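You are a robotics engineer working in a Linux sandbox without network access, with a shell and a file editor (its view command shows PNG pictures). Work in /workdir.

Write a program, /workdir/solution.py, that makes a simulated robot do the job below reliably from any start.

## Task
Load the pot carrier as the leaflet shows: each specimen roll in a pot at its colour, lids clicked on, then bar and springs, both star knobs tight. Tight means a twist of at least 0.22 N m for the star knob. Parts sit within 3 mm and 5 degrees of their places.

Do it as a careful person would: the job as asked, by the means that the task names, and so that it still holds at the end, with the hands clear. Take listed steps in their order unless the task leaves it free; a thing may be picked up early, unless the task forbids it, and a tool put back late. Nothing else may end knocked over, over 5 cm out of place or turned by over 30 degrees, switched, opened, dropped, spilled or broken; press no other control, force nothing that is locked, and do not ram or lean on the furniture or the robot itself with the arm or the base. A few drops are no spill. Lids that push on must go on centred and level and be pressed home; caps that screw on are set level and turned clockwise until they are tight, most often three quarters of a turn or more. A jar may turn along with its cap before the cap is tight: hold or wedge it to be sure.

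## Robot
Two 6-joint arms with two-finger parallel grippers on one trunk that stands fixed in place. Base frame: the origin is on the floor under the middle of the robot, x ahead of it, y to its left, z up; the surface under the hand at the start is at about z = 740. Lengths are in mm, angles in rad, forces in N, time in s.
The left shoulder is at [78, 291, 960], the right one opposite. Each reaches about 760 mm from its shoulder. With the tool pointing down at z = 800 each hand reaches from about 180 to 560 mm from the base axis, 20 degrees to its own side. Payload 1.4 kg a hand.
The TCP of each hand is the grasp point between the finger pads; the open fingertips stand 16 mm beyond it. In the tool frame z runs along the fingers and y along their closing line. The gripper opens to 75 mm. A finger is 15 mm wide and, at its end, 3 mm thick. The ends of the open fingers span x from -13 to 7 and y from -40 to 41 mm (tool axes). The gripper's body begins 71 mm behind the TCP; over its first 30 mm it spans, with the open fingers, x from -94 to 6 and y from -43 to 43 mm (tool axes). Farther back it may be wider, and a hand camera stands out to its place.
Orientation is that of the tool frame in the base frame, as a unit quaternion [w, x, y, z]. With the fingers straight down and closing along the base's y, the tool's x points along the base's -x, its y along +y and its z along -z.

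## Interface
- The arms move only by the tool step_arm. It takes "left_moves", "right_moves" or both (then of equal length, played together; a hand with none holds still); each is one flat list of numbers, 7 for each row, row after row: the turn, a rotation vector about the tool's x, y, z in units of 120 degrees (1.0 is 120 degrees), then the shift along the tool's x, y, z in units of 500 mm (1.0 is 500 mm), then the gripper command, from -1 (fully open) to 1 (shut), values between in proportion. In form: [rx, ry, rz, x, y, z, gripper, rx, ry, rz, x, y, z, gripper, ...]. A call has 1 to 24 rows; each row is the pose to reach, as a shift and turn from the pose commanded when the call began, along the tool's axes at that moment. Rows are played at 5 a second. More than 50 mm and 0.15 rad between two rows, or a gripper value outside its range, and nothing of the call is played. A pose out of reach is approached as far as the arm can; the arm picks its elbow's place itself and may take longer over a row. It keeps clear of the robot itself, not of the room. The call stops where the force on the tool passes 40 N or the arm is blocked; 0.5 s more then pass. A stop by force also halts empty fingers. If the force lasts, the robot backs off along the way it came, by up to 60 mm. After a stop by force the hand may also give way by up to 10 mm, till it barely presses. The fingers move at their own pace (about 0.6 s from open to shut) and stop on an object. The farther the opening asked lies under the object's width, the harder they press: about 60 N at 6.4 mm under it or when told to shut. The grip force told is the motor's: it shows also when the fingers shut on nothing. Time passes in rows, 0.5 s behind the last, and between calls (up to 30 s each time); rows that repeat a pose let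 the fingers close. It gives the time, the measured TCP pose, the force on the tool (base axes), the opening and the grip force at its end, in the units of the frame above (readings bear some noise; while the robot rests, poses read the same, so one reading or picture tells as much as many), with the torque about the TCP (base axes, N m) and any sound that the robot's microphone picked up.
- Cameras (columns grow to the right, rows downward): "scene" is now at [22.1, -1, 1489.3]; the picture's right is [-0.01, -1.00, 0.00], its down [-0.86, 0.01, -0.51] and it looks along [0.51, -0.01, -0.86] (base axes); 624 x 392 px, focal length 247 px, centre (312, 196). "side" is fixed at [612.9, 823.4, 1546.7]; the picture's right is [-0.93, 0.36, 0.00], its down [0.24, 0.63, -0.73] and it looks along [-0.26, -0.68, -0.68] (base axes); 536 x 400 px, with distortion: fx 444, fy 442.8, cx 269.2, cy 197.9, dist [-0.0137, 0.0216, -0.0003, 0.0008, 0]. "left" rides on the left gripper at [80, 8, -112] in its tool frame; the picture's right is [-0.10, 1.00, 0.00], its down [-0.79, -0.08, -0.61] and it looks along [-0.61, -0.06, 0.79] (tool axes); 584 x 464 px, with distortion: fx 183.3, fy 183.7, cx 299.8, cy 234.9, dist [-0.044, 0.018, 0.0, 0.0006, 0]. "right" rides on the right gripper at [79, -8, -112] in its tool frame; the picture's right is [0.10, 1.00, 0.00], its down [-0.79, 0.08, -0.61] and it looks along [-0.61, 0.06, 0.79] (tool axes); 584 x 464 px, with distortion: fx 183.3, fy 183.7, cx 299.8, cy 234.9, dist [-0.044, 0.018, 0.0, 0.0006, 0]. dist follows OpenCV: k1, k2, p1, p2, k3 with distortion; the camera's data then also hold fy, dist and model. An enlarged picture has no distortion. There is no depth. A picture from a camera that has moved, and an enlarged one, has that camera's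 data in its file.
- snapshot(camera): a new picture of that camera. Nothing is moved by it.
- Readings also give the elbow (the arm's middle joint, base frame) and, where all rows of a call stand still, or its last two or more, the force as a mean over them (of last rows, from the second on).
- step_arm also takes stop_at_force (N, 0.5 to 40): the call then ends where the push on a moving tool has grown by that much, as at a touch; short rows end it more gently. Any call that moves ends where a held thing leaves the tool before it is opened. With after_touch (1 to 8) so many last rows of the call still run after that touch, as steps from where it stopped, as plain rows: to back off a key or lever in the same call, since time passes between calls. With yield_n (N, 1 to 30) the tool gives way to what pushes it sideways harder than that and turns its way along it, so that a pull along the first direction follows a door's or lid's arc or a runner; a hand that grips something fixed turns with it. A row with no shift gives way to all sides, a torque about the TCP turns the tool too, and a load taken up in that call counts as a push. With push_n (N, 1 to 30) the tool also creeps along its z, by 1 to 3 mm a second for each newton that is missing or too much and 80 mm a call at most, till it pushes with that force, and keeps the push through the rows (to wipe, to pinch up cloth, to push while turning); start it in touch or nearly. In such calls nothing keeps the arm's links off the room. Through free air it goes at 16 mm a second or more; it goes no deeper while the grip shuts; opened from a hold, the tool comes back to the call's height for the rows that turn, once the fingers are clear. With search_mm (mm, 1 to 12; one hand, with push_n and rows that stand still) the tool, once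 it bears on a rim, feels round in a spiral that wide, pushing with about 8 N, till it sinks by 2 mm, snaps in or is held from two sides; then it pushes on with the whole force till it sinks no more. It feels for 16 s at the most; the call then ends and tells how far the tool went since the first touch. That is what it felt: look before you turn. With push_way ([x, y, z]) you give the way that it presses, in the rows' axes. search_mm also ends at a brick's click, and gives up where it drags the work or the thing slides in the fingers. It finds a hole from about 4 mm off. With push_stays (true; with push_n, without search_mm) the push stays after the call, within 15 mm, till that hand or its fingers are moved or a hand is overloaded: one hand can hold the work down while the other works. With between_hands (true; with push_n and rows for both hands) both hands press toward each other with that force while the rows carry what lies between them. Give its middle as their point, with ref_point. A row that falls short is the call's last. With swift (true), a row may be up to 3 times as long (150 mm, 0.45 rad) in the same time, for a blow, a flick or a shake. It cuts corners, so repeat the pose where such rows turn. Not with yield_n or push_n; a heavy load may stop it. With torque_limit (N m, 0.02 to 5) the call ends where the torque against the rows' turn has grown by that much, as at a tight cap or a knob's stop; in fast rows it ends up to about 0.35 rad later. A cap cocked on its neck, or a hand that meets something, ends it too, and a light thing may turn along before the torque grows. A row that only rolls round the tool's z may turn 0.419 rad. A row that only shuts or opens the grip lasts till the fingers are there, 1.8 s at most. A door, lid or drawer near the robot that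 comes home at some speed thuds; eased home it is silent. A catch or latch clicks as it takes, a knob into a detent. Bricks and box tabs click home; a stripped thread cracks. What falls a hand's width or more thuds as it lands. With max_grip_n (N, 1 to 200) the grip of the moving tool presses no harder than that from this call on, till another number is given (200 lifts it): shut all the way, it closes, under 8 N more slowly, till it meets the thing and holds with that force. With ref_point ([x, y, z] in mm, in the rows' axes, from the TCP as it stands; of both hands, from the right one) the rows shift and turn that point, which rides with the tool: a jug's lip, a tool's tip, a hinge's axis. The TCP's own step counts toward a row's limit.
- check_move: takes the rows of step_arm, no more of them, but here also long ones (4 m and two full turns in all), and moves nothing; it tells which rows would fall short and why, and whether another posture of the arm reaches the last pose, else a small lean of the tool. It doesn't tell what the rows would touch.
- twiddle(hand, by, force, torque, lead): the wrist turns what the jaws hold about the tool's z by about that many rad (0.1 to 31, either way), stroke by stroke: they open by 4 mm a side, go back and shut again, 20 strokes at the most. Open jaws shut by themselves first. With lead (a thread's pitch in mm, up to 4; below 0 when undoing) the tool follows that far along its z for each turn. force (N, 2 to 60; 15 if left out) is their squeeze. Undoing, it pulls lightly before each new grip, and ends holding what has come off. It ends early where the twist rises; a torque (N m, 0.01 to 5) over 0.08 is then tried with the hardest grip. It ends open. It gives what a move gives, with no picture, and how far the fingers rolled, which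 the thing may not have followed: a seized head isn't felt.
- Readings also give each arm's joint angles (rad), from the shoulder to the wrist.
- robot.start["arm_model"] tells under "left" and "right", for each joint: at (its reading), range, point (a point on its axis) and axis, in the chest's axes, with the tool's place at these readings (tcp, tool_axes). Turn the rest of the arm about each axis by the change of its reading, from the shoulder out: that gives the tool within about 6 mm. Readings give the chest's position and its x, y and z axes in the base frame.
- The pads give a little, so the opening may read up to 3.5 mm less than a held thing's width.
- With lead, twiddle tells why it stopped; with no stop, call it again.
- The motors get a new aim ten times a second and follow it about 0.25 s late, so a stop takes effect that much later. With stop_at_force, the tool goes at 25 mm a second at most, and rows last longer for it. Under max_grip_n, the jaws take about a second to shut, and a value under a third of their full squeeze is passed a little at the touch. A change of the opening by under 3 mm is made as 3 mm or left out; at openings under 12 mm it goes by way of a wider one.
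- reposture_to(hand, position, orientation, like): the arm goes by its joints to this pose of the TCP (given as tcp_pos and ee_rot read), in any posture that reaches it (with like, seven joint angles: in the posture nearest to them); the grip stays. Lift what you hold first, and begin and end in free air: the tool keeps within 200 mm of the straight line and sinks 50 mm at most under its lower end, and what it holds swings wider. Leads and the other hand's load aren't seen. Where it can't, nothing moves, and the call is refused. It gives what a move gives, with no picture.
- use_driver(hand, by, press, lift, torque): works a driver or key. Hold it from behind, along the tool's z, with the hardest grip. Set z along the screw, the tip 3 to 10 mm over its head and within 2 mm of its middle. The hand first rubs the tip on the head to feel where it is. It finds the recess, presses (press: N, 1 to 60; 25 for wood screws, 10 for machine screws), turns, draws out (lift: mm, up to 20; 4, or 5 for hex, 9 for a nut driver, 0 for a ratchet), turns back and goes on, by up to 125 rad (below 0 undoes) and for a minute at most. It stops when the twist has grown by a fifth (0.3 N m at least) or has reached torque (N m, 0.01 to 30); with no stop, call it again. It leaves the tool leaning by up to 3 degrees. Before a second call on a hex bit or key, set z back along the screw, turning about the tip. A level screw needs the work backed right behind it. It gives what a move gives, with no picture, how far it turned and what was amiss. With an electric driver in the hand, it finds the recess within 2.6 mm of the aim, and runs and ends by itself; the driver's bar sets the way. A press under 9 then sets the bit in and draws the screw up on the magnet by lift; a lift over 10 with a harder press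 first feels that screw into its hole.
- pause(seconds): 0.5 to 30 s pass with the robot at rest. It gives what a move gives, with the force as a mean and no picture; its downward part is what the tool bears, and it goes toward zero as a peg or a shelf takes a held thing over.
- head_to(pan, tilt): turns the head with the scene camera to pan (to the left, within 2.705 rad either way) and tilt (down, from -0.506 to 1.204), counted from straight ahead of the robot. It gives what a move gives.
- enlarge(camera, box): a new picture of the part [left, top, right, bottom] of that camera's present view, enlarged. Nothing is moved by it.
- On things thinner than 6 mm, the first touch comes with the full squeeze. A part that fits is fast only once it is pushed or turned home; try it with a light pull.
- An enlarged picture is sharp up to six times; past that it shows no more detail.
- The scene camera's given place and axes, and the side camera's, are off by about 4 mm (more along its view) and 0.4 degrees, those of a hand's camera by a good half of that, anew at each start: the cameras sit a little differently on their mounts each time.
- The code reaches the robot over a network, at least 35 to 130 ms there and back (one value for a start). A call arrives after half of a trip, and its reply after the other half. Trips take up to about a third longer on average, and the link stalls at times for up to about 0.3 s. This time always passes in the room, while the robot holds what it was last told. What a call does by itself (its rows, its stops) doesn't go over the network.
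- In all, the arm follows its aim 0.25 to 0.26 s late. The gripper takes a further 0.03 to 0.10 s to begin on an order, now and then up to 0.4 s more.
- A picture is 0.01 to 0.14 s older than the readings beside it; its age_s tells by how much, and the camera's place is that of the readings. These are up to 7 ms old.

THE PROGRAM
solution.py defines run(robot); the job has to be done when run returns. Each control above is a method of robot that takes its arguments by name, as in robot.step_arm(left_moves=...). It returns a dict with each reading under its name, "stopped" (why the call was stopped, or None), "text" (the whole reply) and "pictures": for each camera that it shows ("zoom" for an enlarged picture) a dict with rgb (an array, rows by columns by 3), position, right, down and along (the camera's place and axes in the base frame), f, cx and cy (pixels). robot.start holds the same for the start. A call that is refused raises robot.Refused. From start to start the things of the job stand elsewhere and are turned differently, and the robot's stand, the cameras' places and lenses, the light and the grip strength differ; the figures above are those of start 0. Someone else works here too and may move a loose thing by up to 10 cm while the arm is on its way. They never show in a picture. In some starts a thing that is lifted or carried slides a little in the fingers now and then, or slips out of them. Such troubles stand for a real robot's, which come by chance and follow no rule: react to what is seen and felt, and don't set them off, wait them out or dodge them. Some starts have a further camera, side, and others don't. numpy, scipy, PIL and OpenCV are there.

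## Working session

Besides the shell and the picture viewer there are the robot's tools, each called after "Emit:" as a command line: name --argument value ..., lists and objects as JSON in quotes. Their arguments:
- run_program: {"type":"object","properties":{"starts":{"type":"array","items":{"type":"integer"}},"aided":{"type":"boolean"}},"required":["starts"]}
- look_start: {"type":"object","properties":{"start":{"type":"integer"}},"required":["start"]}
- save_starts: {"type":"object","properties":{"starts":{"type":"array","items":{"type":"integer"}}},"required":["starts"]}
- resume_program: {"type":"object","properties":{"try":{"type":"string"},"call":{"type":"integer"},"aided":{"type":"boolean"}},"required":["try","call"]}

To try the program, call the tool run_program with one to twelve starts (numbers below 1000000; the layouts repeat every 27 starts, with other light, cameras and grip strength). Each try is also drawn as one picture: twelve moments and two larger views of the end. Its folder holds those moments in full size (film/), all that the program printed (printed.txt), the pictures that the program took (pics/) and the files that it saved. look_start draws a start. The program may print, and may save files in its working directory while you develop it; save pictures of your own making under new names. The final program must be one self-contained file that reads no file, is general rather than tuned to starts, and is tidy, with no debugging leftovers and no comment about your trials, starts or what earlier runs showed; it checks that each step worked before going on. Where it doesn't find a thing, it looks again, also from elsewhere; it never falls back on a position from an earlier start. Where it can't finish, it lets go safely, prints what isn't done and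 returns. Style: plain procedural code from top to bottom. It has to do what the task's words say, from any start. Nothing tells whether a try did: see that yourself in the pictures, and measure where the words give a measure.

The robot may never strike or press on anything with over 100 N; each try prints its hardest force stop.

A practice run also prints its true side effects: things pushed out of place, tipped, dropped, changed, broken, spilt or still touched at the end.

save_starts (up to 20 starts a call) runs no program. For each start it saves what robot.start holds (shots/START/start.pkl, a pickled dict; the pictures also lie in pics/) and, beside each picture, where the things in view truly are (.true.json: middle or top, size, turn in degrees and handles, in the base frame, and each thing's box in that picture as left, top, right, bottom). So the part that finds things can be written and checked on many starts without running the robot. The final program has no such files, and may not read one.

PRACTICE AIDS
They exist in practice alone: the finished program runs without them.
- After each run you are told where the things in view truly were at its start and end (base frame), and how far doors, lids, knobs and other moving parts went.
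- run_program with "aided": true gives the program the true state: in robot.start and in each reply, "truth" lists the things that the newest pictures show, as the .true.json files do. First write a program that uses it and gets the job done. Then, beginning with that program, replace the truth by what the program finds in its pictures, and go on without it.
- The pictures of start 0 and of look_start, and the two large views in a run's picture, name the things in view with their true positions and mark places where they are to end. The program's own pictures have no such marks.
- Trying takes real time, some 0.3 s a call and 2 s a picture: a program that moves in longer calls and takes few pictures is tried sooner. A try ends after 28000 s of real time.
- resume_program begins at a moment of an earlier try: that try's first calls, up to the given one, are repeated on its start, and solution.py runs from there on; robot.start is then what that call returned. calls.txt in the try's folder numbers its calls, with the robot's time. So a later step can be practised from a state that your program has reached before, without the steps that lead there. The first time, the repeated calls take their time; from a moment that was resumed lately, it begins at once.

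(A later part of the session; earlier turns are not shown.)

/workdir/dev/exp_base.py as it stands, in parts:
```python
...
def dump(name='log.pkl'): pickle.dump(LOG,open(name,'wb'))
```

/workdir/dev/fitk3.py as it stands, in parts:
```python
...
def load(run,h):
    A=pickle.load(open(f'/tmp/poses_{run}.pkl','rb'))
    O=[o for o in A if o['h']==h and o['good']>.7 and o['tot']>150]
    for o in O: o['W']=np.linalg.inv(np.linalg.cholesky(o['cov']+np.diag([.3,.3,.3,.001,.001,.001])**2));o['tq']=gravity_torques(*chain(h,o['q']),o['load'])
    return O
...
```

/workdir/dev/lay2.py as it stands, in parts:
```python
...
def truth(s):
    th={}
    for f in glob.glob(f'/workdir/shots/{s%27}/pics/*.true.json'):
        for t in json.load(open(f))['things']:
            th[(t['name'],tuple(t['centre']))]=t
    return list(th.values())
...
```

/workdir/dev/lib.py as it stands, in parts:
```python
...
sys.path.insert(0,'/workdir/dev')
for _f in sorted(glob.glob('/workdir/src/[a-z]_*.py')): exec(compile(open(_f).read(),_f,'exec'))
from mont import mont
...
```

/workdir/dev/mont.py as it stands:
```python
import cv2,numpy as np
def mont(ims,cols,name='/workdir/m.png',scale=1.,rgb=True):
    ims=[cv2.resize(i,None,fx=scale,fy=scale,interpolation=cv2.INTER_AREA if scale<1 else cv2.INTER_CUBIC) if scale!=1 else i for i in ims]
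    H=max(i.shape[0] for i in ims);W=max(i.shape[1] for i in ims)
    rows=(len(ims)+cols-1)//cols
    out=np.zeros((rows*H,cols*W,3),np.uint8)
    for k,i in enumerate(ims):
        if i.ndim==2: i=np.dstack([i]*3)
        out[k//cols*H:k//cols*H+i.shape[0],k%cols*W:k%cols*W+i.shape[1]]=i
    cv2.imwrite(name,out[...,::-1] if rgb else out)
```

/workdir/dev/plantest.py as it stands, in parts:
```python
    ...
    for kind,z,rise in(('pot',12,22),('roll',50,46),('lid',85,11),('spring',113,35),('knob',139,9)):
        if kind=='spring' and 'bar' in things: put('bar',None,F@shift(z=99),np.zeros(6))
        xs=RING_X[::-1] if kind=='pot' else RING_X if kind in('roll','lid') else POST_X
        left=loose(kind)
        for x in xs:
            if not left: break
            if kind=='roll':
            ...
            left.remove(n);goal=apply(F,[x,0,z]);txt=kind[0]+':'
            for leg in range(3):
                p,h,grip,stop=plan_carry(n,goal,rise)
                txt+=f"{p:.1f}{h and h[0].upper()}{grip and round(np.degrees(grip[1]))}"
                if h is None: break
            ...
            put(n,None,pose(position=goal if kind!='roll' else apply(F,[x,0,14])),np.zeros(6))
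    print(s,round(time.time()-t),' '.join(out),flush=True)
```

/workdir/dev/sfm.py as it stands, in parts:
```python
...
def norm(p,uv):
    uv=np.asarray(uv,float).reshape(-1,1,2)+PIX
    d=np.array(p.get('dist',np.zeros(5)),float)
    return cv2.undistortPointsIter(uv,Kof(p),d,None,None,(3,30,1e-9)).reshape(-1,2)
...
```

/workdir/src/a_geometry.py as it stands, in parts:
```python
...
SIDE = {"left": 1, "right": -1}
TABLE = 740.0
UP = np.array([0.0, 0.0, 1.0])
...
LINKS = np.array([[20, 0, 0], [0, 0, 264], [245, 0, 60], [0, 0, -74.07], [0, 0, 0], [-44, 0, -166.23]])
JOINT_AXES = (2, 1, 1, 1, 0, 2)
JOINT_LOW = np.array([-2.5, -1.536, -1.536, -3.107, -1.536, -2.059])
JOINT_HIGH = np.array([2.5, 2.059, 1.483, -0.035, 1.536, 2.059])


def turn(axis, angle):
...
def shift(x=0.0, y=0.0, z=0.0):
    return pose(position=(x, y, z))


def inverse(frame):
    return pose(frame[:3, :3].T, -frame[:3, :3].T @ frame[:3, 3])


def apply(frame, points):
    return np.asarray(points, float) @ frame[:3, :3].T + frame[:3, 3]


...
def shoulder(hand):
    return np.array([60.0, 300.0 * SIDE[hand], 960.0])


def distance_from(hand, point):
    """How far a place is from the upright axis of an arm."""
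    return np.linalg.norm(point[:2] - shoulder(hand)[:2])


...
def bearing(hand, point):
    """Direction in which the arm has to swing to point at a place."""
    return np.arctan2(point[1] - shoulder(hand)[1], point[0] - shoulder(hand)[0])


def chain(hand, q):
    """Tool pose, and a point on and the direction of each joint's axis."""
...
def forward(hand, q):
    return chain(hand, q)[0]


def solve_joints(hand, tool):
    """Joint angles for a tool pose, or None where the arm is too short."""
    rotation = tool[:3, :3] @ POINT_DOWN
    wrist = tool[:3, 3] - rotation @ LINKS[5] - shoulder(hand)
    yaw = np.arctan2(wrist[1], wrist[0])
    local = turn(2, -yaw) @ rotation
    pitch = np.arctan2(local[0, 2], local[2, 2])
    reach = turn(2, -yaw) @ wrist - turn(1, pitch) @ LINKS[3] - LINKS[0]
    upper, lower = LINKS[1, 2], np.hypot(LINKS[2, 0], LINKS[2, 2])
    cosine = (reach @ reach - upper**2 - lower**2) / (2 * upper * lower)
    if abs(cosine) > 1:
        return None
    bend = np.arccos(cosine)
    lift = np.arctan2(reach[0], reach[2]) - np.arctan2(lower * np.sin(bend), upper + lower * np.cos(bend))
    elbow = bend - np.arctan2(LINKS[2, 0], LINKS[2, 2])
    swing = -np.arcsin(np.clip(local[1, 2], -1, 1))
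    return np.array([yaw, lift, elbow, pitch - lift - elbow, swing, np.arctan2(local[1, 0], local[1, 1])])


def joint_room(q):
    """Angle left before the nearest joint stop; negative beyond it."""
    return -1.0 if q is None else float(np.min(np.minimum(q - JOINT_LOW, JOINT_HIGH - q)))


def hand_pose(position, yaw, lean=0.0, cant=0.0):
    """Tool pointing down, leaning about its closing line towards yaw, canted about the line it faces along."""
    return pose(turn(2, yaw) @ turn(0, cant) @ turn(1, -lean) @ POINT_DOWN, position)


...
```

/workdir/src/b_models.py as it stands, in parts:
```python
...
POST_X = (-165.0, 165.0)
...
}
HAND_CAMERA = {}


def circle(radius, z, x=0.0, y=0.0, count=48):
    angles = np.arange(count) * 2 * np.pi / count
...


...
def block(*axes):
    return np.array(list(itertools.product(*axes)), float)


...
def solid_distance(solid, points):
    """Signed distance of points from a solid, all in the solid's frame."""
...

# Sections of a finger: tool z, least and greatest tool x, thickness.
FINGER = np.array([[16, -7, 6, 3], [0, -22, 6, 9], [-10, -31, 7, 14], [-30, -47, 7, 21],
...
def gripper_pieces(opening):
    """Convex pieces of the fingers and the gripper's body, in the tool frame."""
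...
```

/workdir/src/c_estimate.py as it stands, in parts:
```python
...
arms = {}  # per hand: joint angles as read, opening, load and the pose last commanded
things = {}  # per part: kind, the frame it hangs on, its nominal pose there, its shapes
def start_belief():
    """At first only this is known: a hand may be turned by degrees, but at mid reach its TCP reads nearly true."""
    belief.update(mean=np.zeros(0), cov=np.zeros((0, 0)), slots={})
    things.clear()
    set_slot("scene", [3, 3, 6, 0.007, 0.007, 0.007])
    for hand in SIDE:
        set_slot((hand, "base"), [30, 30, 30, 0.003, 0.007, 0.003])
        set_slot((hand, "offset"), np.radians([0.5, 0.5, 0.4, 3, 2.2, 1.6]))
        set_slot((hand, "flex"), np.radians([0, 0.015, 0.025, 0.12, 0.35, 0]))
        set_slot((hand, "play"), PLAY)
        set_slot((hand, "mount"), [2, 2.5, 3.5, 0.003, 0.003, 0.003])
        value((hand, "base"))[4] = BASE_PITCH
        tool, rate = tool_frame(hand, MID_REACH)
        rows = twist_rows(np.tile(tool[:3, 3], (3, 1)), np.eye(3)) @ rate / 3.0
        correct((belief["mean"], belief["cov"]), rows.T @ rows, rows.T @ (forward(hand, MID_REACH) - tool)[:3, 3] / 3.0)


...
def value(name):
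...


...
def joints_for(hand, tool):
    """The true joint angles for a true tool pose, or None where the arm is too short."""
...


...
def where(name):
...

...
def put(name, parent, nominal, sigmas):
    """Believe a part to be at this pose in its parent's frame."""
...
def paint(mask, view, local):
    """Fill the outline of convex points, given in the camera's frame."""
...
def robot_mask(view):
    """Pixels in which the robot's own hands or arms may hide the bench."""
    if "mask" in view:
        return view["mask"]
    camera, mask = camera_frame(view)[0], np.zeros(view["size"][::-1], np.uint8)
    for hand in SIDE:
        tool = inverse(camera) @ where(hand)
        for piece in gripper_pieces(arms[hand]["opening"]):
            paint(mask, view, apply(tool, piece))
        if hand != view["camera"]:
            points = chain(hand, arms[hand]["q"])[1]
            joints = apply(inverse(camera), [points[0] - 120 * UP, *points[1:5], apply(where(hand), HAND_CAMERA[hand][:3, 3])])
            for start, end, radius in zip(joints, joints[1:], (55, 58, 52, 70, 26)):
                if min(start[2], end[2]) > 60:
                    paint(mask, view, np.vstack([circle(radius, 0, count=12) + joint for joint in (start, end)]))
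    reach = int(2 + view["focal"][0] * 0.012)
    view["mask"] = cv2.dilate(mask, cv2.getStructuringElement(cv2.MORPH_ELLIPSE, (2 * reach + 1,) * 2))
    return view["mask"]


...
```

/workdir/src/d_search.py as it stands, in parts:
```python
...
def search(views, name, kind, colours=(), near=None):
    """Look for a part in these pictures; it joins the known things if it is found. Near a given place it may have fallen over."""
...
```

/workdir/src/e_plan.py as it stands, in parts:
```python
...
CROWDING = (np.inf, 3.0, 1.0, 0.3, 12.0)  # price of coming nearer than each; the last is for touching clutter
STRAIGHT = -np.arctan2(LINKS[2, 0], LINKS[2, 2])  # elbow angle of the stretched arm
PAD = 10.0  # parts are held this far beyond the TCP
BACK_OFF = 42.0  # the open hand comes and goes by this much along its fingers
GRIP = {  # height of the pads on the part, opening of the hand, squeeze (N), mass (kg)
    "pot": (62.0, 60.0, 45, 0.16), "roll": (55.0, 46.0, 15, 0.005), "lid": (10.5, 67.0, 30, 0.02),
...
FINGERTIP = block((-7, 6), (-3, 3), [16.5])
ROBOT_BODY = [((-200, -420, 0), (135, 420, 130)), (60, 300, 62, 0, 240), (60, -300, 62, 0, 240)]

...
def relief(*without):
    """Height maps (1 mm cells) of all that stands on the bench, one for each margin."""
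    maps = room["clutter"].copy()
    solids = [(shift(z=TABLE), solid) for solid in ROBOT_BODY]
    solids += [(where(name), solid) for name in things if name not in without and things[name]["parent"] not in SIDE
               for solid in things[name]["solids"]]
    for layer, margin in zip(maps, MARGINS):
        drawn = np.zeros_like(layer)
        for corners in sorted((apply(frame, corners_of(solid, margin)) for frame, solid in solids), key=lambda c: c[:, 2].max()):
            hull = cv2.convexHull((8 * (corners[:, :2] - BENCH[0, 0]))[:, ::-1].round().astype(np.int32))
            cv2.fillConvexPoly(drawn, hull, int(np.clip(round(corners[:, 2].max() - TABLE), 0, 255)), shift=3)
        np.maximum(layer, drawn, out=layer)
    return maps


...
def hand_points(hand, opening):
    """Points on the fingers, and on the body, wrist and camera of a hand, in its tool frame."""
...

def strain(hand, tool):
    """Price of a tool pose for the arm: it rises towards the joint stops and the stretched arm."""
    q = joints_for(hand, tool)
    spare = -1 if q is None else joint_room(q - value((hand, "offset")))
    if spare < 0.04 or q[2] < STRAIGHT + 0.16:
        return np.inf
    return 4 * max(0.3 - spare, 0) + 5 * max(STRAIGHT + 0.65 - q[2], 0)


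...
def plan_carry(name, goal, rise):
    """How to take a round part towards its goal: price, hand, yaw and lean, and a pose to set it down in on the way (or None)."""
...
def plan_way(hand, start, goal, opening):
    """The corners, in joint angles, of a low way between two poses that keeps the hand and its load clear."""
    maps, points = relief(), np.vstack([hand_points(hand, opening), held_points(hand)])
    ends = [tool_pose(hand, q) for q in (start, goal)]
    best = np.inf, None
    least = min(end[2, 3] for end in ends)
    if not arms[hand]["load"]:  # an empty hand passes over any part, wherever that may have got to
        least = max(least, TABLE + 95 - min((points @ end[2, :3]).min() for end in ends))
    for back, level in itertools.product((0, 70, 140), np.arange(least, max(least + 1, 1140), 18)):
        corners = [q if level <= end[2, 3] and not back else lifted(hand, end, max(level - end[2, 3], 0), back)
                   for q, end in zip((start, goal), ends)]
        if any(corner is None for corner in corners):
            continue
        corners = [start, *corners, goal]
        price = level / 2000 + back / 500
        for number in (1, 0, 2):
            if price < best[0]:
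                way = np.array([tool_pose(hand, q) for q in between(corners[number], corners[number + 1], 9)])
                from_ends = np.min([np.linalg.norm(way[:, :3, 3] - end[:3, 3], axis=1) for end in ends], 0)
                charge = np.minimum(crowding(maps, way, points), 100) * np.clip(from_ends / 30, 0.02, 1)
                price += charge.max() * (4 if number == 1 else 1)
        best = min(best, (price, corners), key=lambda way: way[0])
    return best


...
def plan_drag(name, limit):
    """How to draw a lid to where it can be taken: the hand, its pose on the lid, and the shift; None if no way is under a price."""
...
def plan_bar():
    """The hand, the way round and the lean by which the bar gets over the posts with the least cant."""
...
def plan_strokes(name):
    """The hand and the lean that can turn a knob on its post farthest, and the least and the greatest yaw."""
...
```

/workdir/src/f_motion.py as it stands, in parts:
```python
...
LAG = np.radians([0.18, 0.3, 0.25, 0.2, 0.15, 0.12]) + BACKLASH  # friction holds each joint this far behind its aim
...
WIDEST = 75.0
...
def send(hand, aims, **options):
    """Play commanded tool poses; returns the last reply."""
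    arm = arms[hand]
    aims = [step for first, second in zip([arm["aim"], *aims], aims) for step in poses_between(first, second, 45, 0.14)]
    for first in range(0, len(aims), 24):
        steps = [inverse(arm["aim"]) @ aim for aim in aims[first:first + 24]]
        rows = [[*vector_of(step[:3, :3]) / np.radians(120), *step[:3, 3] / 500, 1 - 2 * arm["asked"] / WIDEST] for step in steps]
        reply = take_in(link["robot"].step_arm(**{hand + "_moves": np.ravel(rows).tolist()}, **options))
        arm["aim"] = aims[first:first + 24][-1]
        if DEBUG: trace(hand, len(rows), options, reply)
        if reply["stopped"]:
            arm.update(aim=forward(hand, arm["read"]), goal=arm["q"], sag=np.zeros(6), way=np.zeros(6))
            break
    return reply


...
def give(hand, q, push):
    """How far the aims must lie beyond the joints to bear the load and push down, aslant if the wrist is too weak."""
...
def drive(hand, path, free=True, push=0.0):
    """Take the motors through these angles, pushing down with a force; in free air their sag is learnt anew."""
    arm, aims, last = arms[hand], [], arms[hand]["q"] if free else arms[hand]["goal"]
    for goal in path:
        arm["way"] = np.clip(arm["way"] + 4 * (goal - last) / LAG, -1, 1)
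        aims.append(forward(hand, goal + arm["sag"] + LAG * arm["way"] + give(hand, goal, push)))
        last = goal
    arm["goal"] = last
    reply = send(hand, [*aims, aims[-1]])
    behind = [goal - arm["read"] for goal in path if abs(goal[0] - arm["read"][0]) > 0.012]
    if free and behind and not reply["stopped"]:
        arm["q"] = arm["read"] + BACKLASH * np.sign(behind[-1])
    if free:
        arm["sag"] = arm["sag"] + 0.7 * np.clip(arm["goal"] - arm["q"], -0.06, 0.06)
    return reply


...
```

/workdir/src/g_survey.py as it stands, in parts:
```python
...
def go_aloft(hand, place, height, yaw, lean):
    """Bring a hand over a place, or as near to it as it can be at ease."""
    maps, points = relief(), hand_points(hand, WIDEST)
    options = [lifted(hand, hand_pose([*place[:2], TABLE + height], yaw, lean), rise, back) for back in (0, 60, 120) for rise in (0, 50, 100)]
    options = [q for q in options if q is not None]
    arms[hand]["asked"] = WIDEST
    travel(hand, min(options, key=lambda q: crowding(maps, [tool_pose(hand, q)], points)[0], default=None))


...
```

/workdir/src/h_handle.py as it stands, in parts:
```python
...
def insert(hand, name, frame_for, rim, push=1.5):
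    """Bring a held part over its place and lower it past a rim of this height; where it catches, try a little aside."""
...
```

Emit:
run_program --starts '[23]'

```text
start 23: the program ran to its end; ended at 60 s after 428 calls; force stops 0; side effects: none; picture: runs/018_start23/film.png
truly, at the start (base frame, mm): small test pot middle [180.0, 653.0, 780.0], turned 101.0 degrees; red specimen roll middle [166.0, 457.0, 772.0], turned -97.0 degrees; small test pot middle [191.0, 539.0, 780.0], turned -79.0 degrees; yellow specimen roll middle [127.0, 494.0, 772.0], turned -132.0 degrees; small test pot middle [309.0, 751.0, 780.0], turned 173.0 degrees; green specimen roll middle [284.0, 522.0, 772.0], turned 22.0 degrees; small test pot middle [428.0, 550.0, 780.0], turned 138.0 degrees; blue specimen roll middle [83.0, 564.0, 772.0], turned 169.0 degrees; clamp bar middle [375.0, 255.0, 747.0], turned -39.0 degrees; clamp spring middle [547.0, 59.0, 750.0], turned -121.0 degrees; clamp spring middle [628.0, 58.0, 750.0], turned 31.0 degrees; test pot lid middle [566.0, 192.0, 748.0], turned 5.0 degrees; test pot lid middle [706.0, 94.0, 748.0], turned 48.0 degrees; test pot lid middle [759.0, 354.0, 748.0], turned 174.0 degrees; test pot lid middle [742.0, 191.0, 748.0], turned 91.0 degrees; star knob middle [624.0, 128.0, 752.0], turned -128.0 degrees
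truly, at the end (base frame, mm): small test pot middle [180.0, 653.0, 780.0], turned 101.0 degrees; red specimen roll middle [166.0, 457.0, 772.0], turned -97.0 degrees; small test pot middle [191.0, 539.0, 780.0], turned -79.0 degrees; yellow specimen roll middle [127.0, 494.0, 772.0], turned -132.0 degrees; small test pot middle [309.0, 751.0, 780.0], turned 173.0 degrees; green specimen roll middle [284.0, 522.0, 772.0], turned 22.0 degrees; small test pot middle [428.0, 550.0, 780.0], turned 138.0 degrees; blue specimen roll middle [83.0, 564.0, 772.0], turned 169.0 degrees; clamp bar middle [375.0, 255.0, 747.0], turned -39.0 degrees; clamp spring middle [547.0, 59.0, 750.0], turned -121.0 degrees; clamp spring middle [628.0, 58.0, 750.0], turned 31.0 degrees; test pot lid middle [566.0, 192.0, 748.0], turned 5.0 degrees; test pot lid middle [706.0, 94.0, 748.0], turned 48.0 degrees; test pot lid middle [759.0, 354.0, 748.0], turned 174.0 degrees; test pot lid middle [742.0, 191.0, 748.0], turned 91.0 degrees; star knob middle [624.0, 128.0, 752.0], turned -128.0 degrees
0.13782919904082158 803.3390567062645 -0.29135949390421256 0.0 left hand would fall short: row 21, 22, 23, 24 (row 21: the arm would meet the robot's body; short by 4.0 mm and 0.0 rad; no clear posture reaches the last pose from here)
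0.2586998005537904 752.7559113243068 0.14494459023325712 -0.34520775606253257 left hand would fall short: row 23, 24 (row 23: the arm would meet the robot's body; short by 12.0 mm and 0.0 rad; no clear posture reaches the last pose from here; it does with the tool turned by [-0.209, 0.489, 0.0] rad about the base axes)
-0.048806753661915 899.1518049854378 0.0 0.0 left hand would fall short: row 20, 21, 22, 23, 24 (row 20: the arm would meet the robot's body; short by 6.0 mm and 0.0 rad; no clear posture reaches the last pose from here; it does with the tool turned by [-0.349, 0.384, 0.0] rad about the base axes)
```

```bash
cd /workdir && cat > dev/selfc.py <<'E'
from lib import *
import re,collections
P=pickle.load(open('/workdir/runs/018_start23/probe.pkl','rb'))
h='left';rs=np.linspace(340,100,21);why=collections.Counter();D=[]
def seg(p,a,b):
    t=np.clip((p-a)@(b-a)/((b-a)@(b-a)),0,1);return np.linalg.norm(p-a-t[...,None]*(b-a),axis=-1)
for b,z,yaw,lean,text in P:
    m=re.search(r'\(row (\d+): ([^;]*);(?: short by ([\d.]+) mm)?',text)
    why[m[2] if m else text[:40]]+=1
    if m and 'body' in m[2] and int(m[1])>4:
        r=rs[int(m[1])-4]+float(m[3]);D.append((b,z,yaw,lean,r,1))
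    elif not m or int(m[1])>4:
        r=rs[int(m[1])-5] if m else 100;D.append((b,z,yaw,lean,r,0))
    elif 'body' in m[2]: print('early',round(b,2),round(z),round(yaw,2),round(lean,2),m[1])
print(why)
D=np.array(D);pickle.dump(D,open('/workdir/dev/selfc.pkl','wb'))
pts=hand_points(h,75)
rows=[]
for b,z,yaw,lean,r,hit in D:
    T=hand_pose([*(shoulder(h)+turn(2,b)@[r,0,0])[:2],z],b+yaw,lean);q=solve_joints(h,T)
    if q is None: continue
    _,J,_=chain(h,q);p=apply(T,pts)
    dbox=solid_distance(ROBOT_BODY[0],p-TABLE*UP).min();dcol=solid_distance(ROBOT_BODY[1],p-TABLE*UP).min();dup=seg(p,J[1],J[2]).min()
    rows.append((hit,b,z,yaw,lean,r,dbox,dcol,dup))
R=np.array(rows);H=R[R[:,0]==1];N=R[R[:,0]==0]
print(len(H),len(N))
m=np.min(H[:,6:9]-[0,0,45],1);print('hit: min dist pct',np.percentile(m,[0,5,25,50,75,95,100]))
print(np.bincount(np.argmin(H[:,6:9]-[0,0,45],1)))
for k in range(3):
    s=np.argmin(H[:,6:9]-[0,0,45],1)==k
    if s.any():print(k,np.percentile(H[s,6+k],[0,5,25,50,75,95,100]))
print(H[np.argsort(-m)[:15]])
E
cd dev && python3 selfc.py
```

```text
early -1.12 785 -0.91 -0.37 3
early -1.43 833 1.76 -0.29 3
early -1.08 789 -1.59 0.0 3
early -1.49 772 0.53 0.0 3
early -1.38 828 1.87 -0.73 3
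early -1.19 801 -0.09 0.0 3
early -1.42 871 1.11 0.0 3
early -1.37 761 0.0 0.0 3
early -1.38 827 0.0 -0.35 3
early -1.46 836 -0.7 0.68 3
early -1.08 787 0.8 0.7 3
early -1.27 760 0.0 0.0 3
early -1.44 788 0.0 0.29 3
early -1.12 774 -0.43 0.0 3
early -1.24 787 -0.56 0.0 3
early -1.46 840 0.0 0.0 3
early -1.16 776 0.0 0.0 3
early -1.48 788 0.69 0.0 3
early -1.33 774 1.67 0.53 3
early -1.26 756 -0.48 0.23 3
early -1.42 772 0.0 0.0 3
early -1.21 847 0.0 0.0 3
early -1.08 793 0.0 0.0 4
early -1.07 786 -1.69 -0.18 3
early -1.2 807 0.31 -0.03 3
early -1.37 793 0.0 -0.01 3
early -1.21 773 -0.1 0.0 3
early -1.35 840 0.38 0.0 3
early -1.08 755 0.0 0.0 4
early -1.18 794 0.0 0.0 3
early -1.06 765 0.0 0.25 4
early -1.17 762 0.0 0.0 3
early -1.41 759 0.0 0.0 3
early -1.17 830 0.0 -0.41 3
early -1.13 838 -0.55 0.6 4
Counter({"the arm would meet the robot's body": 302, 'joint 4 at its end (1 is at the shoulder)': 90, 'every row is in reach': 25, 'joint 6 at its end (1 is at the shoulder)': 3})
267 33
hit: min dist pct [-31.51 -21.21  -5.27   6.88  21.14  30.3   34.3 ]
[147  57  63]
0 [-9.54  0.08  9.72 18.92 27.9  30.89 34.3 ]
1 [-31.51 -29.22 -16.44  -7.12   4.    13.87  26.99]
2 [18.44 29.4  35.91 39.49 43.62 51.64 58.42]
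[[  1.     0.66 766.07   1.33   0.   219.    34.3   95.83 161.68]
 [  1.    -0.4  815.76  -1.57  -0.72 226.    32.06 104.76 163.92]
 [  1.     0.38 792.42   1.19  -0.57 181.    31.3   72.2  114.52]
 [  1.     0.1  795.34   1.38   0.   169.    31.27  45.36 109.03]
 [  1.    -0.19 788.95  -1.23  -0.63 166.    31.16  56.81 120.5 ]
 [  1.    -0.66 802.43  -1.21  -0.62 251.    31.12 140.8  169.71]
 [  1.     0.01 784.23   1.52   0.55 169.    31.03  45.29  99.22]
 [  1.     0.16 751.89  -1.63   0.   170.    30.9   46.32 106.93]
 [  1.    -0.62 750.71  -0.83  -0.48 203.    30.89 103.56 144.62]
 [  1.     0.23 760.04  -1.78   0.   172.    30.86  44.63 100.56]
 [  1.     1.09 829.14  -0.51   0.   190.    30.79  39.15  84.23]
 [  1.    -0.86 844.43   1.22  -0.35 200.    30.47  86.31 133.92]
 [  1.    -0.59 782.77  -1.02  -0.6  206.    30.39 102.43 142.01]
 [  1.     0.71 751.41  -1.75   0.   214.    30.31  87.15 143.6 ]
 [  1.     0.96 786.44  -1.8   -0.6  232.    30.26 102.63 170.63]]
```

```bash
cd /workdir && cat > dev/selfc2.py <<'E'
from lib import *
from scipy.optimize import least_squares
D=pickle.load(open('/workdir/dev/selfc.pkl','rb'));h='left'
def seg(p,a,b):
    t=np.clip((p-a)@(b-a)/((b-a)@(b-a)),0,1);return np.linalg.norm(p-a-t[...,None]*(b-a),axis=-1)
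pts=hand_points(h,75)
part=np.where(pts[:,2]>-63,0,np.where(pts[:,0]>30,2,1))
S=[]
for b,z,yaw,lean,r,hit in D:
    T=hand_pose([*(shoulder(h)+turn(2,b)@[r,0,0])[:2],z],b+yaw,lean);q=solve_joints(h,T)
    if q is not None: S.append((hit,apply(T,pts)-TABLE*UP,chain(h,q)[1]-TABLE*UP,(b,z,yaw,lean,r)))
def dists(x,s):
    hit,p,J,_=s;mar=np.array([x[0],x[1],x[2]])[part]
    return np.array([solid_distance(((-300,-x[4],-300),(x[3],x[4],x[5])),p)-mar,solid_distance((60,300,x[6],0,x[7]),p)-mar,seg(p,J[1],J[2])-x[8]-mar])
def res(x):
    r=np.array([dists(x,s).min() for s in S]);hit=np.array([s[0] for s in S])>0
    return np.r_[np.where(hit,r,np.minimum(r,0)),0.05*(x[0]-20)]
for x0 in ([20,20,10,145,420,120,45,240,35],[25,25,25,140,400,100,35,200,20]):
    f=least_squares(res,x0,loss='soft_l1',f_scale=3,diff_step=1e-3,max_nfev=40);r=res(f.x)
    print(f.x,np.percentile(r,[0,5,25,50,75,95,100]))
    import collections
    print(collections.Counter((int(np.unravel_index(dists(f.x,s).argmin(),(3,len(pts)))[0]),int(part[np.unravel_index(dists(f.x,s).argmin(),(3,len(pts)))[1]])) for s in S if s[0]))
E
cd dev && python3 selfc2.py
```

```text
[ 14.33  18.85   3.41 149.29 419.73 109.01  31.69 213.35  32.23] [-17.2   -6.95  -2.23   0.     1.85   6.41  29.2 ]
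Counter({(0, 0): 156, (2, 2): 54, (2, 0): 19, (0, 2): 19, (0, 1): 9, (1, 2): 8, (2, 1): 2})
[ 14.17  18.66   3.25 149.43 419.87 109.16  31.87 219.47  32.39] [-17.2   -6.95  -2.23   0.     1.86   6.42  29.2 ]
Counter({(0, 0): 156, (2, 2): 54, (2, 0): 19, (0, 2): 19, (0, 1): 9, (1, 2): 8, (2, 1): 2})
```

View /workdir/runs/018_start23/film.png

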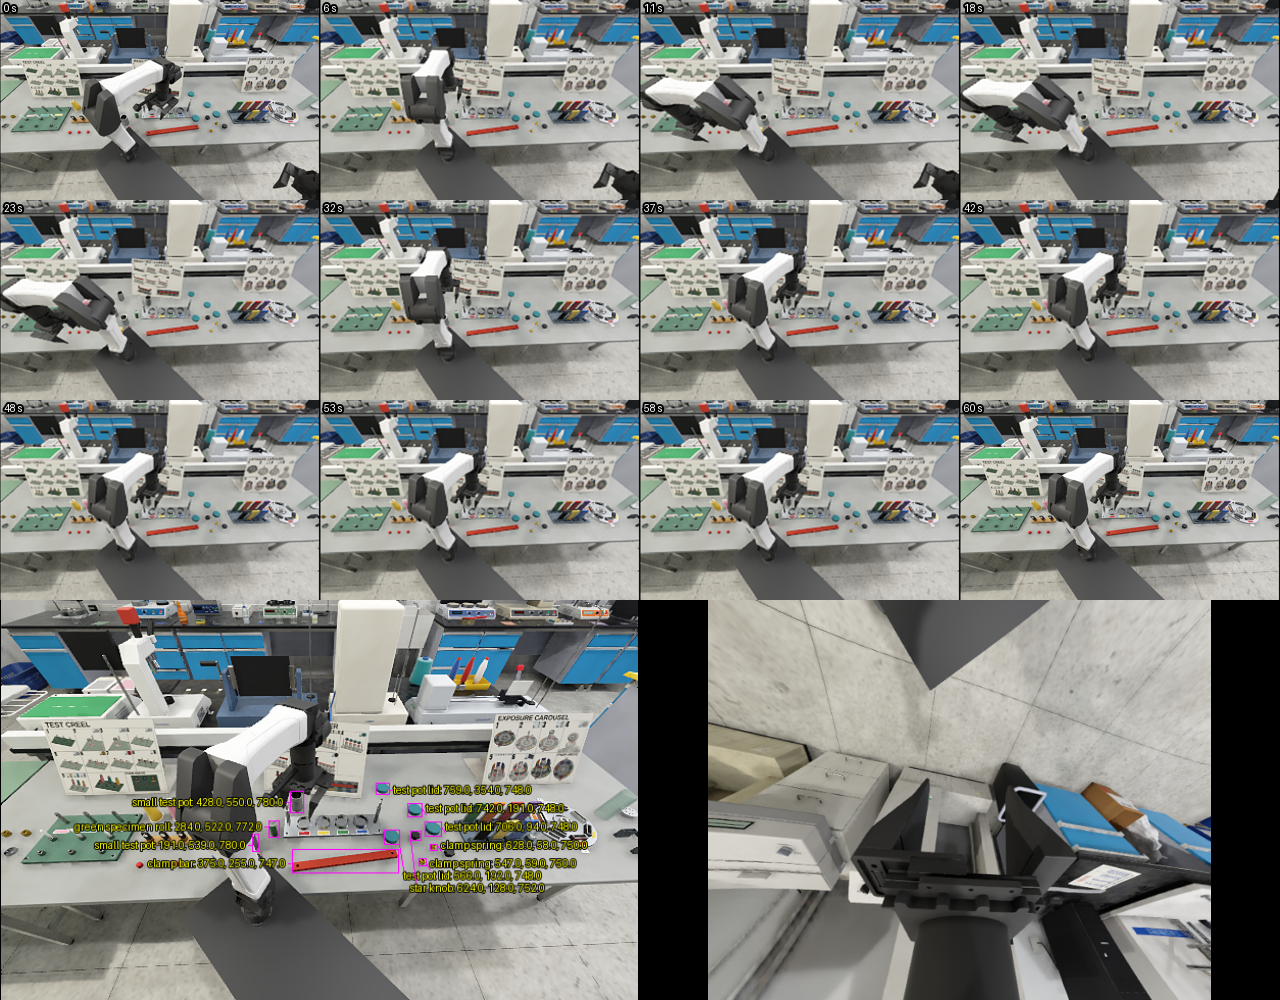

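```bash
cd /workdir && cat > dev/selfc3.py <<'E'
from lib import *
D=pickle.load(open('/workdir/dev/selfc.pkl','rb'));h='left'
pts=hand_points(h,75)
out=[]
for b,z,yaw,lean,r,hit in D:
    T=hand_pose([*(shoulder(h)+turn(2,b)@[r,0,0])[:2],z],b+yaw,lean);q=solve_joints(h,T)
    if q is None or not hit: continue
    p=apply(T,pts)-TABLE*UP
    dbox=solid_distance(((-200,-420,-200),(150,420,110)),p).min()
    P=apply(T,[[89,9,-127],[0,0,0]])
    out.append((dbox,distance_from(h,P[0]),distance_from(h,P[1]),z,yaw,lean,q[1]))
O=np.array(out)
print('near box',np.histogram(O[:,0],[-50,0,5,10,15,18,20,22,25,30,40,400])[0])
for m in (18,22):
    N=O[O[:,0]>m];N=N[np.argsort(-np.minimum(N[:,1]+35,N[:,2]))];print(m,len(N));print(N[:12])
E
cd dev && python3 selfc3.py
```

```text
near box [  7  10  14 108  44   8   5   4  10  15  42]
18 84
[[ 20.33 234.72 226.   762.83  -1.62  -0.67   0.68]
 [ 20.52 206.77 219.   766.07   1.33   0.     0.27]
 [ 22.36 189.56 142.   888.66  -1.72   0.05  -0.49]
 [ 25.83 103.39 192.   767.83   0.     0.     0.27]
 [ 30.57 124.76 133.   897.81   1.65  -0.57  -0.09]
 [ 26.02 157.54 133.   891.98   1.63   0.    -0.51]
 [ 40.95 141.26 132.   906.95   1.44   0.    -0.49]
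 [ 26.36 202.16 132.   893.27  -1.61   0.5   -0.43]
 [ 51.44 177.96 130.   917.44  -1.77   0.    -0.57]
 [ 38.13  94.55 185.   781.     0.09   0.01   0.19]
 [ 42.35 121.82 128.   908.35   1.24   0.    -0.47]
 [ 36.61  92.44 181.   778.61   0.     0.     0.2 ]]
22 71
[[ 22.36 189.56 142.   888.66  -1.72   0.05  -0.49]
 [ 25.83 103.39 192.   767.83   0.     0.     0.27]
 [ 30.57 124.76 133.   897.81   1.65  -0.57  -0.09]
 [ 26.02 157.54 133.   891.98   1.63   0.    -0.51]
 [ 40.95 141.26 132.   906.95   1.44   0.    -0.49]
 [ 26.36 202.16 132.   893.27  -1.61   0.5   -0.43]
 [ 51.44 177.96 130.   917.44  -1.77   0.    -0.57]
 [ 38.13  94.55 185.   781.     0.09   0.01   0.19]
 [ 42.35 121.82 128.   908.35   1.24   0.    -0.47]
 [ 36.61  92.44 181.   778.61   0.     0.     0.2 ]
 [ 68.96 149.07 127.   936.41  -1.84  -0.37  -0.44]
 [ 58.41 135.31 127.   924.41   1.41   0.    -0.52]]
```

```bash
cd /workdir && python3 - <<'E'
import re
def sub(f,a,b,n=1):
    p='/workdir/src/'+f;s=open(p).read();assert s.count(a)>=1,(f,a);assert n!=1 or s.count(a)==1,(f,a,s.count(a));open(p,'w').write(s.replace(a,b))
open('/workdir/dev/ed.py','w').write('''def sub(f,a,b,n=1):
    import glob
    p=glob.glob('/workdir/src/'+f+'*')[0] if '/' not in f else f;s=open(p).read();assert s.count(a)==n,(f,a,s.count(a));open(p,'w').write(s.replace(a,b))
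''')
sub('a_geometry.py','''JOINT_HIGH = np.array([2.5, 2.059, 1.483, -0.035, 1.536, 2.059])
''','''JOINT_HIGH = np.array([2.5, 2.059, 1.483, -0.035, 1.536, 2.059])
STRAIGHT = -np.arctan2(LINKS[2, 0], LINKS[2, 2])  # elbow angle of the stretched arm
''')
sub('a_geometry.py','''JOINT_LOW = np.array([-2.5, -1.536, -1.536, -3.107, -1.536, -2.059])
JOINT_HIGH = np.array([2.5, 2.059, 1.483, -0.035, 1.536, 2.059])
STRAIGHT = -np.arctan2(LINKS[2, 0], LINKS[2, 2])  # elbow angle of the stretched arm
''','''STRAIGHT = -np.arctan2(LINKS[2, 0], LINKS[2, 2])  # elbow angle of the stretched arm
JOINT_LOW = np.array([-2.5, -1.536, STRAIGHT + 0.08, -3.107, -1.536, -2.059])
JOINT_HIGH = np.array([2.5, 2.059, 1.483, -0.035, 1.536, 2.059])
''')
sub('a_geometry.py','elbow = bend - np.arctan2(LINKS[2, 0], LINKS[2, 2])','elbow = bend + STRAIGHT')
sub('e_plan.py','''STRAIGHT = -np.arctan2(LINKS[2, 0], LINKS[2, 2])  # elbow angle of the stretched arm
''','')
sub('e_plan.py','ROBOT_BODY = [((-200, -420, 0), (135, 420, 130)), (60, 300, 62, 0, 240), (60, -300, 62, 0, 240)]',
 'KEEP_OUT = ((-200, -434, 0), (164, 434, 124))  # the robot keeps its hands this far off its own platform')
sub('e_plan.py','solids = [(shift(z=TABLE), solid) for solid in ROBOT_BODY]\n    solids +=','solids = [(shift(z=TABLE), KEEP_OUT)]\n    solids +=')
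sub('e_plan.py','''def strain(hand, tool):
    """Price of a tool pose for the arm: it rises towards the joint stops and the stretched arm."""
    q = joints_for(hand, tool)
    spare = -1 if q is None else joint_room(q - value((hand, "offset")))
    if spare < 0.04 or q[2] < STRAIGHT + 0.16:
        return np.inf
    return 4 * max(0.3 - spare, 0) + 5 * max(STRAIGHT + 0.65 - q[2], 0)
''','''def elbow_room(hand, tools):
    """How much nearer (mm) the hand and its camera may come to the arm's own shoulder in these poses."""
    places = tools[..., :2, :] @ [[0, 89], [0, 0], [0, -127], [1, 1]] - shoulder(hand)[:2, None]
    return np.min(np.linalg.norm(places, axis=-2) - (148, 108))


def strain(hand, tool):
    """Price of a tool pose for the arm: it rises towards the joint stops, the stretched arm and the shoulder."""
    q = joints_for(hand, tool)
    spare = -1 if q is None else joint_room(q - value((hand, "offset")))
    if spare < 0.04 or q[2] < STRAIGHT + 0.16 or elbow_room(hand, tool) < 10:
        return np.inf
    return 4 * max(0.3 - spare, 0) + 4 * max(STRAIGHT + 0.65 - q[2], 0)
''')
sub('e_plan.py','price += charge.max() * (4 if number == 1 else 1)','price += charge.max() * (4 if number == 1 else 1) + 50 * (elbow_room(hand, way) < 0)')
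sub('b_models.py','''HAND_CAMERA = {}
''','''HAND_CAMERA = {}
''')
sub('b_models.py','''# Sections of a finger''','''PLATFORM = block(range(-210, 151, 30), range(-420, 421, 30), (830, 850))  # the plate that the arms stand on

# Sections of a finger''')
sub('c_estimate.py','''    """Pixels in which the robot's own hands or arms may hide the bench."""''','''    """Pixels in which the robot's own hands, arms or platform may hide the bench."""''')
sub('c_estimate.py','''    for hand in SIDE:
        tool = inverse(camera) @ where(hand)
        for piece in gripper_pieces(arms[hand]["opening"]):
            paint(mask, view, apply(tool, piece))
        if hand != view["camera"]:
            points = chain(hand, arms[hand]["q"])[1]
            joints = apply(inverse(camera), [points[0] - 120 * UP, *points[1:5], apply(where(hand), HAND_CAMERA[hand][:3, 3])])
            for start, end, radius in zip(joints, joints[1:], (55, 58, 52, 70, 26)):
                if min(start[2], end[2]) > 60:
                    paint(mask, view, np.vstack([circle(radius, 0, count=12) + joint for joint in (start, end)]))
''','''    paint(mask, view, apply(inverse(camera), PLATFORM))
    for hand in SIDE:
        tool = inverse(camera) @ where(hand)
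        for piece in gripper_pieces(arms[hand]["opening"]):
            paint(mask, view, apply(tool, piece))
        points = chain(hand, arms[hand]["q"])[1]
        joints = apply(inverse(camera), [points[0] - 120 * UP, *points[1:5], apply(where(hand), HAND_CAMERA[hand][:3, 3])])
        for start, end, radius in zip(joints, joints[1:], (55, 58) if hand == view["camera"] else (55, 58, 52, 70, 26)):
            if min(start[2], end[2]) > 60:
                paint(mask, view, np.vstack([circle(radius, 0, count=12) + joint for joint in (start, end)]))
''')
sub('f_motion.py','''        if reply["stopped"]:
            arm.update(''','''        if reply["stopped"] or "out of reach" in reply["text"]:
            reply["stopped"] = True
            arm.update(''')
sub('f_motion.py','''        aims.append(forward(hand, goal + arm["sag"] + LAG * arm["way"] + give(hand, goal, push)))
''','''        aim = goal + arm["sag"] + LAG * arm["way"] + give(hand, goal, push)
        aims.append(forward(hand, np.clip(aim, JOINT_LOW + 0.01, JOINT_HIGH - 0.01)))
''')
sub('f_motion.py','''        arm["sag"] = arm["sag"] + 0.7 * np.clip(arm["goal"] - arm["q"], -0.06, 0.06)''','''        arm["sag"] = np.clip(arm["sag"] + 0.7 * (arm["goal"] - arm["q"]), -0.06, 0.06)''')
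sub('g_survey.py','''    maps, points = relief(), hand_points(hand, WIDEST)
    options''','''    maps, points = relief(), hand_points(hand, WIDEST)
    place = shoulder(hand) + turn(2, bearing(hand, place)) @ [max(distance_from(hand, place), 260), 0, 0]
    options''')
E
grep -n "joint_room" src/*.py; cd dev; python3 plantest.py "[7,23]"
```

```text
src/a_geometry.py:140:def joint_room(q):
src/e_plan.py:103:    spare = -1 if q is None else joint_room(q - value((hand, "offset")))
src/f_motion.py:114:    path = itertools.takewhile(lambda q: joint_room(q) > -0.1, (joints_for(hand, tool) for tool in tools))
7 20 p:0.3L15(26/80) p:0.2L0(44/54) p:0.4L0(48/41) p:0.8L30(23/49) r:0.5L0(28/35) r:0.5L0(28/58) r:0.6L5(29/38) r:0.6L10(26/69) l:0.5L10(28/69) l:3.6L45(34/61) l:1.6L25(34/49) l:infNoneNone s:2.1L25(14/78) s:2.4L30(120/23) k:0.0L5(17/80)
23 19 p:0.2L15(14/82) p:0.1L5(14/46) p:0.2L15(14/59) p:1.5L35(44/18) r:2.3L0(14/38) r:0.5L0(14/44) r:0.9L5(14/48) r:0.6L15(14/70) l:0.9L15(28/51) l:4.9L50(26/90) l:6.4L50(32/56) l:infNoneNone s:1.9L20(14/70) s:2.5L35(59/38) k:0.4L30(14/71)
```

```bash
cd /workdir && python3 - <<'E'
exec(open('dev/ed.py').read())
sub('dev/plantest.py','''            for leg in range(3):
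                p,h,grip,stop=plan_carry(n,goal,rise)
''','''            for leg in range(5):
                p,h,grip,stop=plan_carry(n,goal,rise)
                d=kind=='lid' and p>5 and plan_drag(n,p)
                if d:
                    txt+=f"[{p:.1f}]drag{np.linalg.norm(d[2]):.0f}>";put(n,None,shift(*.9*d[2])@where(n),np.zeros(6));continue
''')
sub('dev/plantest.py','''        if kind=='spring' and 'bar' in things: put('bar',None,F@shift(z=99),np.zeros(6))
''','''        if kind=='spring' and 'bar' in things:
            try: b=plan_bar();out.append(f"bar:{b[0][0]}{np.degrees(b[2]):.0f}/{np.degrees(b[3]):.0f}")
            except RuntimeError: out.append('bar:INF')
            put('bar',None,F@shift(z=99),np.zeros(6))
''')
sub('dev/plantest.py','''    print(s,round''','''    if 'knob15' in things or any(t['kind']=='knob' for t in things.values()):
        n=[k for k,t in things.items() if t['kind']=='knob'][0]
        for x in POST_X:
            put(n,None,F@shift(x=x,z=136),np.zeros(6));b=plan_strokes(n);out.append(f"st:{b[0][0]}{np.degrees(b[1]):.0f}/{np.degrees(b[3]-b[2]):.0f}")
    print(s,round''')
E
cd dev; python3 -c "
import json;print(json.load(open('carriers.json')))" | cut -c1-900; (python3 plantest.py "[3,5,7,11]" > /tmp/a.txt 2>&1 &) ; python3 plantest.py "[18,19,23]"; sleep 30; cat /tmp/a.txt
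```

```text
{'0': [548.978355504014, 0.21991322460721774, -1.5666144979139613], '1': [549.1634540347067, 49.789976077611485, -1.5707964054891999], '2': [449.62013788775715, 50.03210953267538, -1.569995092890371], '3': [549.392105763366, -100.69380821616129, -1.567854345172274], '4': [499.30526895899123, -50.17526599923996, -1.5695149195128058], '5': [598.9574053348568, -50.0275656329117, -1.56714736072932], '6': [498.80594165391585, -0.2702390818867242, -1.5680931124862738], '7': [424.0636957866498, 423.6806809291368, -0.7836398073134825], '8': [499.3881476316019, -99.75270090070565, -1.567196089852723], '9': [499.625479134096, -50.246426893094366, -1.5659178234339084], '10': [548.8983671460735, -100.3159818062916, -1.5666623839239329], '12': [498.9791750486491, 50.13798196784933, -1.5690287554532738], '13': [549.3267548281984, -49.791717877688605, -1.567417091786863], '14': [449.2883061743091, -49.
18 25 p:3.0L10(39/39)>1.0R35(28/37) p:2.7R40(28/36) p:2.7L45(28/40) p:infNoneNone r:2.2L40(41/30) r:2.8R40(26/46) r:1.1R35(28/45) r:3.0L0(14/23)>1.0R30(26/50) l:1.6R40(28/75) l:1.0R35(28/44) l:1.3R35(26/55) l:[inf]drag100>2.2R40(28/44) bar:r32/12 s:5.4R45(14/81) s:2.1R25(65/34) k:3.9R50(14/67) st:l65/126 st:r45/126
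19 22 p:1.2R35(28/54) p:1.4L40(28/47) p:0.6L35(14/57) p:1.9L25(14/44) r:1.0L30(33/31) r:1.1L35(26/46) r:0.8R25(33/34) r:3.3R45(14/58) l:1.6R35(21/91) l:1.5R35(28/58) l:[12.9]drag100>0.6R25(28/47) l:[inf]drag70>2.1R40(28/46) bar:r-28/0 s:4.7R45(14/56) s:1.9R20(77/31) k:3.3R45(14/65) st:l35/126 st:r35/144
23 25 p:0.2L15(14/82) p:0.1L5(14/46) p:0.2L15(14/59) p:1.5L35(44/18) r:2.3L0(14/38) r:0.5L0(14/44) r:0.9L5(14/48) r:0.6L15(14/70) l:0.9L15(28/51) l:4.9L50(26/90) l:[6.4]drag70>2.1L40(28/46) l:[inf]drag70>[15.8]drag40>4.4L45(28/43) bar:l4/0 s:1.9L20(14/70) s:2.5L35(59/38) k:0.4L30(14/71) st:l0/216 st:l35/126
3 26 p:3.5L5(14/12)>1.5R35(28/64) p:3.0L45(28/66) p:1.1L35(44/25) p:4.8L55(14/34)>1.3R35(44/44) r:1.1R35(73/25) r:0.9R25(14/47) r:0.7R20(17/44) r:1.6R35(14/49) l:0.7R30(30/63) l:0.9R35(30/60) l:1.3R30(45/33) l:[inf]drag130>2.0R40(28/46) bar:r-20/0 s:3.1R40(14/65) s:1.8R15(22/47) k:1.5R40(14/67) st:l45/126 st:r35/144
5 30 p:1.0R35(14/46) p:3.5L45(20/67) p:1.4L40(26/61) p:8.3L60(45/32) r:1.4L35(14/43) r:2.5L40(14/58) r:3.2L10(14/15)>1.1R35(14/43) r:3.2L0(17/10)>1.2R35(14/52) l:2.9R45(26/65) l:1.4R35(19/62) l:infNoneNone l:infNoneNone bar:r-20/11 s:4.3R0(14/40)>2.3L35(50/40) s:2.1R30(103/23) k:2.6R0(14/33)>0.6L35(55/39) st:l55/126 st:r45/126
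7 23 p:0.3L15(26/80) p:0.2L0(44/54) p:0.4L0(48/41) p:0.8L30(23/49) r:0.5L0(28/35) r:0.5L0(28/58) r:0.6L5(29/38) r:0.6L10(26/69) l:0.5L10(28/69) l:3.6L45(34/61) l:1.6L25(34/49) l:[inf]drag130>1.7L35(26/45) bar:l0/0 s:2.1L25(14/78) s:2.4L30(120/23) k:0.0L5(17/80) st:l0/216 st:l25/144
```

```bash
cd /workdir/dev; cat /tmp/a.txt | tail -1; python3 - <<'E'
from lay2 import truth
import json,numpy as np
C=json.load(open('carriers.json'))
for s in (3,5,11,18,19,23,7):
    print(s,np.round(C.get(str(s),[0,0,0]),0))
    o=[]
    for t in truth(s):
        c=np.array(t['centre'][:2]);d=min(np.linalg.norm(c-[60,300]),np.linalg.norm(c-[60,-300]))
        o.append(f"{t['name'].split()[-1][:3]}({c[0]:.0f},{c[1]:.0f}){'*%.0f'%d if d>640 else ''}")
    print('  ',' '.join(o))
E
python3 - <<'E'
import sys;sys.path.insert(0,'/workdir/dev')
import cv2
from mont import mont
ims=[cv2.resize(cv2.imread(f'/workdir/shots/{s}/pics/000_scene.png')[20:260,130:500],None,fx=1.7,fy=1.7,interpolation=cv2.INTER_CUBIC) for s in (5,11,18,3)]
mont(ims,2,rgb=False,scale=1)
E
```

```text
11 26 p:2.5L20(14/43)>0.3R15(28/25) p:3.1L45(28/36) p:2.6R40(44/14) p:5.0L65(14/72)>0.7R35(28/29) r:1.1R35(58/26) r:1.9L40(14/61) r:0.7R20(32/34) r:0.9R25(14/56) l:0.7R30(21/74) l:0.7R25(28/43) l:0.9R25(14/56) l:3.6R45(14/59) bar:INF s:3.1R40(14/65) s:1.8R15(27/44) k:1.7R40(14/55) st:l45/126 st:r30/144
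3 [ 549. -101.   -2.]
   pot(595,323) rol(436,94) pot(520,200) rol(330,195) pot(738,231)*682 rol(334,80) pot(638,106) rol(511,114) bar(417,-134) spr(475,-403) spr(326,-434) lid(509,-313) lid(536,-452) lid(669,-391) lid(790,-387)*735 kno(401,-399)
5 [599. -50.  -2.]
   pot(537,333) rol(381,254) pot(410,177) rol(524,427) pot(561,251) rol(541,175) pot(747,164)*700 rol(482,222) bar(427,-67) spr(480,-260) spr(371,-410) lid(667,-212) lid(575,-381) lid(749,-199)*696 lid(640,-475) kno(479,-348)
11 [ 549. -100.   -2.]
   pot(548,110) rol(397,110) pot(516,205) rol(490,364) pot(776,211)*722 rol(359,-28) pot(636,-14)*643 rol(361,181) bar(474,-83) spr(387,-407) spr(350,-470) lid(460,-319) lid(565,-472) lid(624,-316) lid(711,-410)*660 kno(344,-282)
18 [ 599. -100.   -2.]
   pot(537,302) rol(387,113) pot(537,138) rol(438,226) pot(813,235)*756 rol(469,136) pot(655,189) rol(402,308) bar(484,-130) spr(428,-349) spr(389,-562) lid(577,-344) lid(558,-458) lid(777,-383)*722 lid(667,-437) kno(458,-414)
19 [548. -50.  -2.]
   pot(539,262) rol(358,176) pot(430,193) rol(382,332) pot(608,342) rol(348,54) pot(625,185) rol(506,179) bar(447,-55) spr(403,-270) spr(432,-362) lid(537,-264) lid(655,-494) lid(622,-213) lid(757,-344)*698 kno(373,-346)
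23 [459. 388.  -1.]
   pot(180,653) rol(166,457) pot(191,539) rol(127,494) pot(309,751) rol(284,522) pot(428,550) rol(83,564) bar(375,255) spr(547,59) spr(628,58) lid(566,192) lid(706,94)*678 lid(759,354)*701 lid(742,191)*691 kno(624,128)
7 [424. 424.  -1.]
   pot(60,684) rol(160,548) pot(180,663) rol(-17,587) pot(204,829) rol(225,500) pot(273,576) rol(84,589) bar(354,311) spr(466,263) spr(584,65) lid(559,228) lid(776,143)*733 lid(616,333) lid(718,197)*666 kno(443,114)
```

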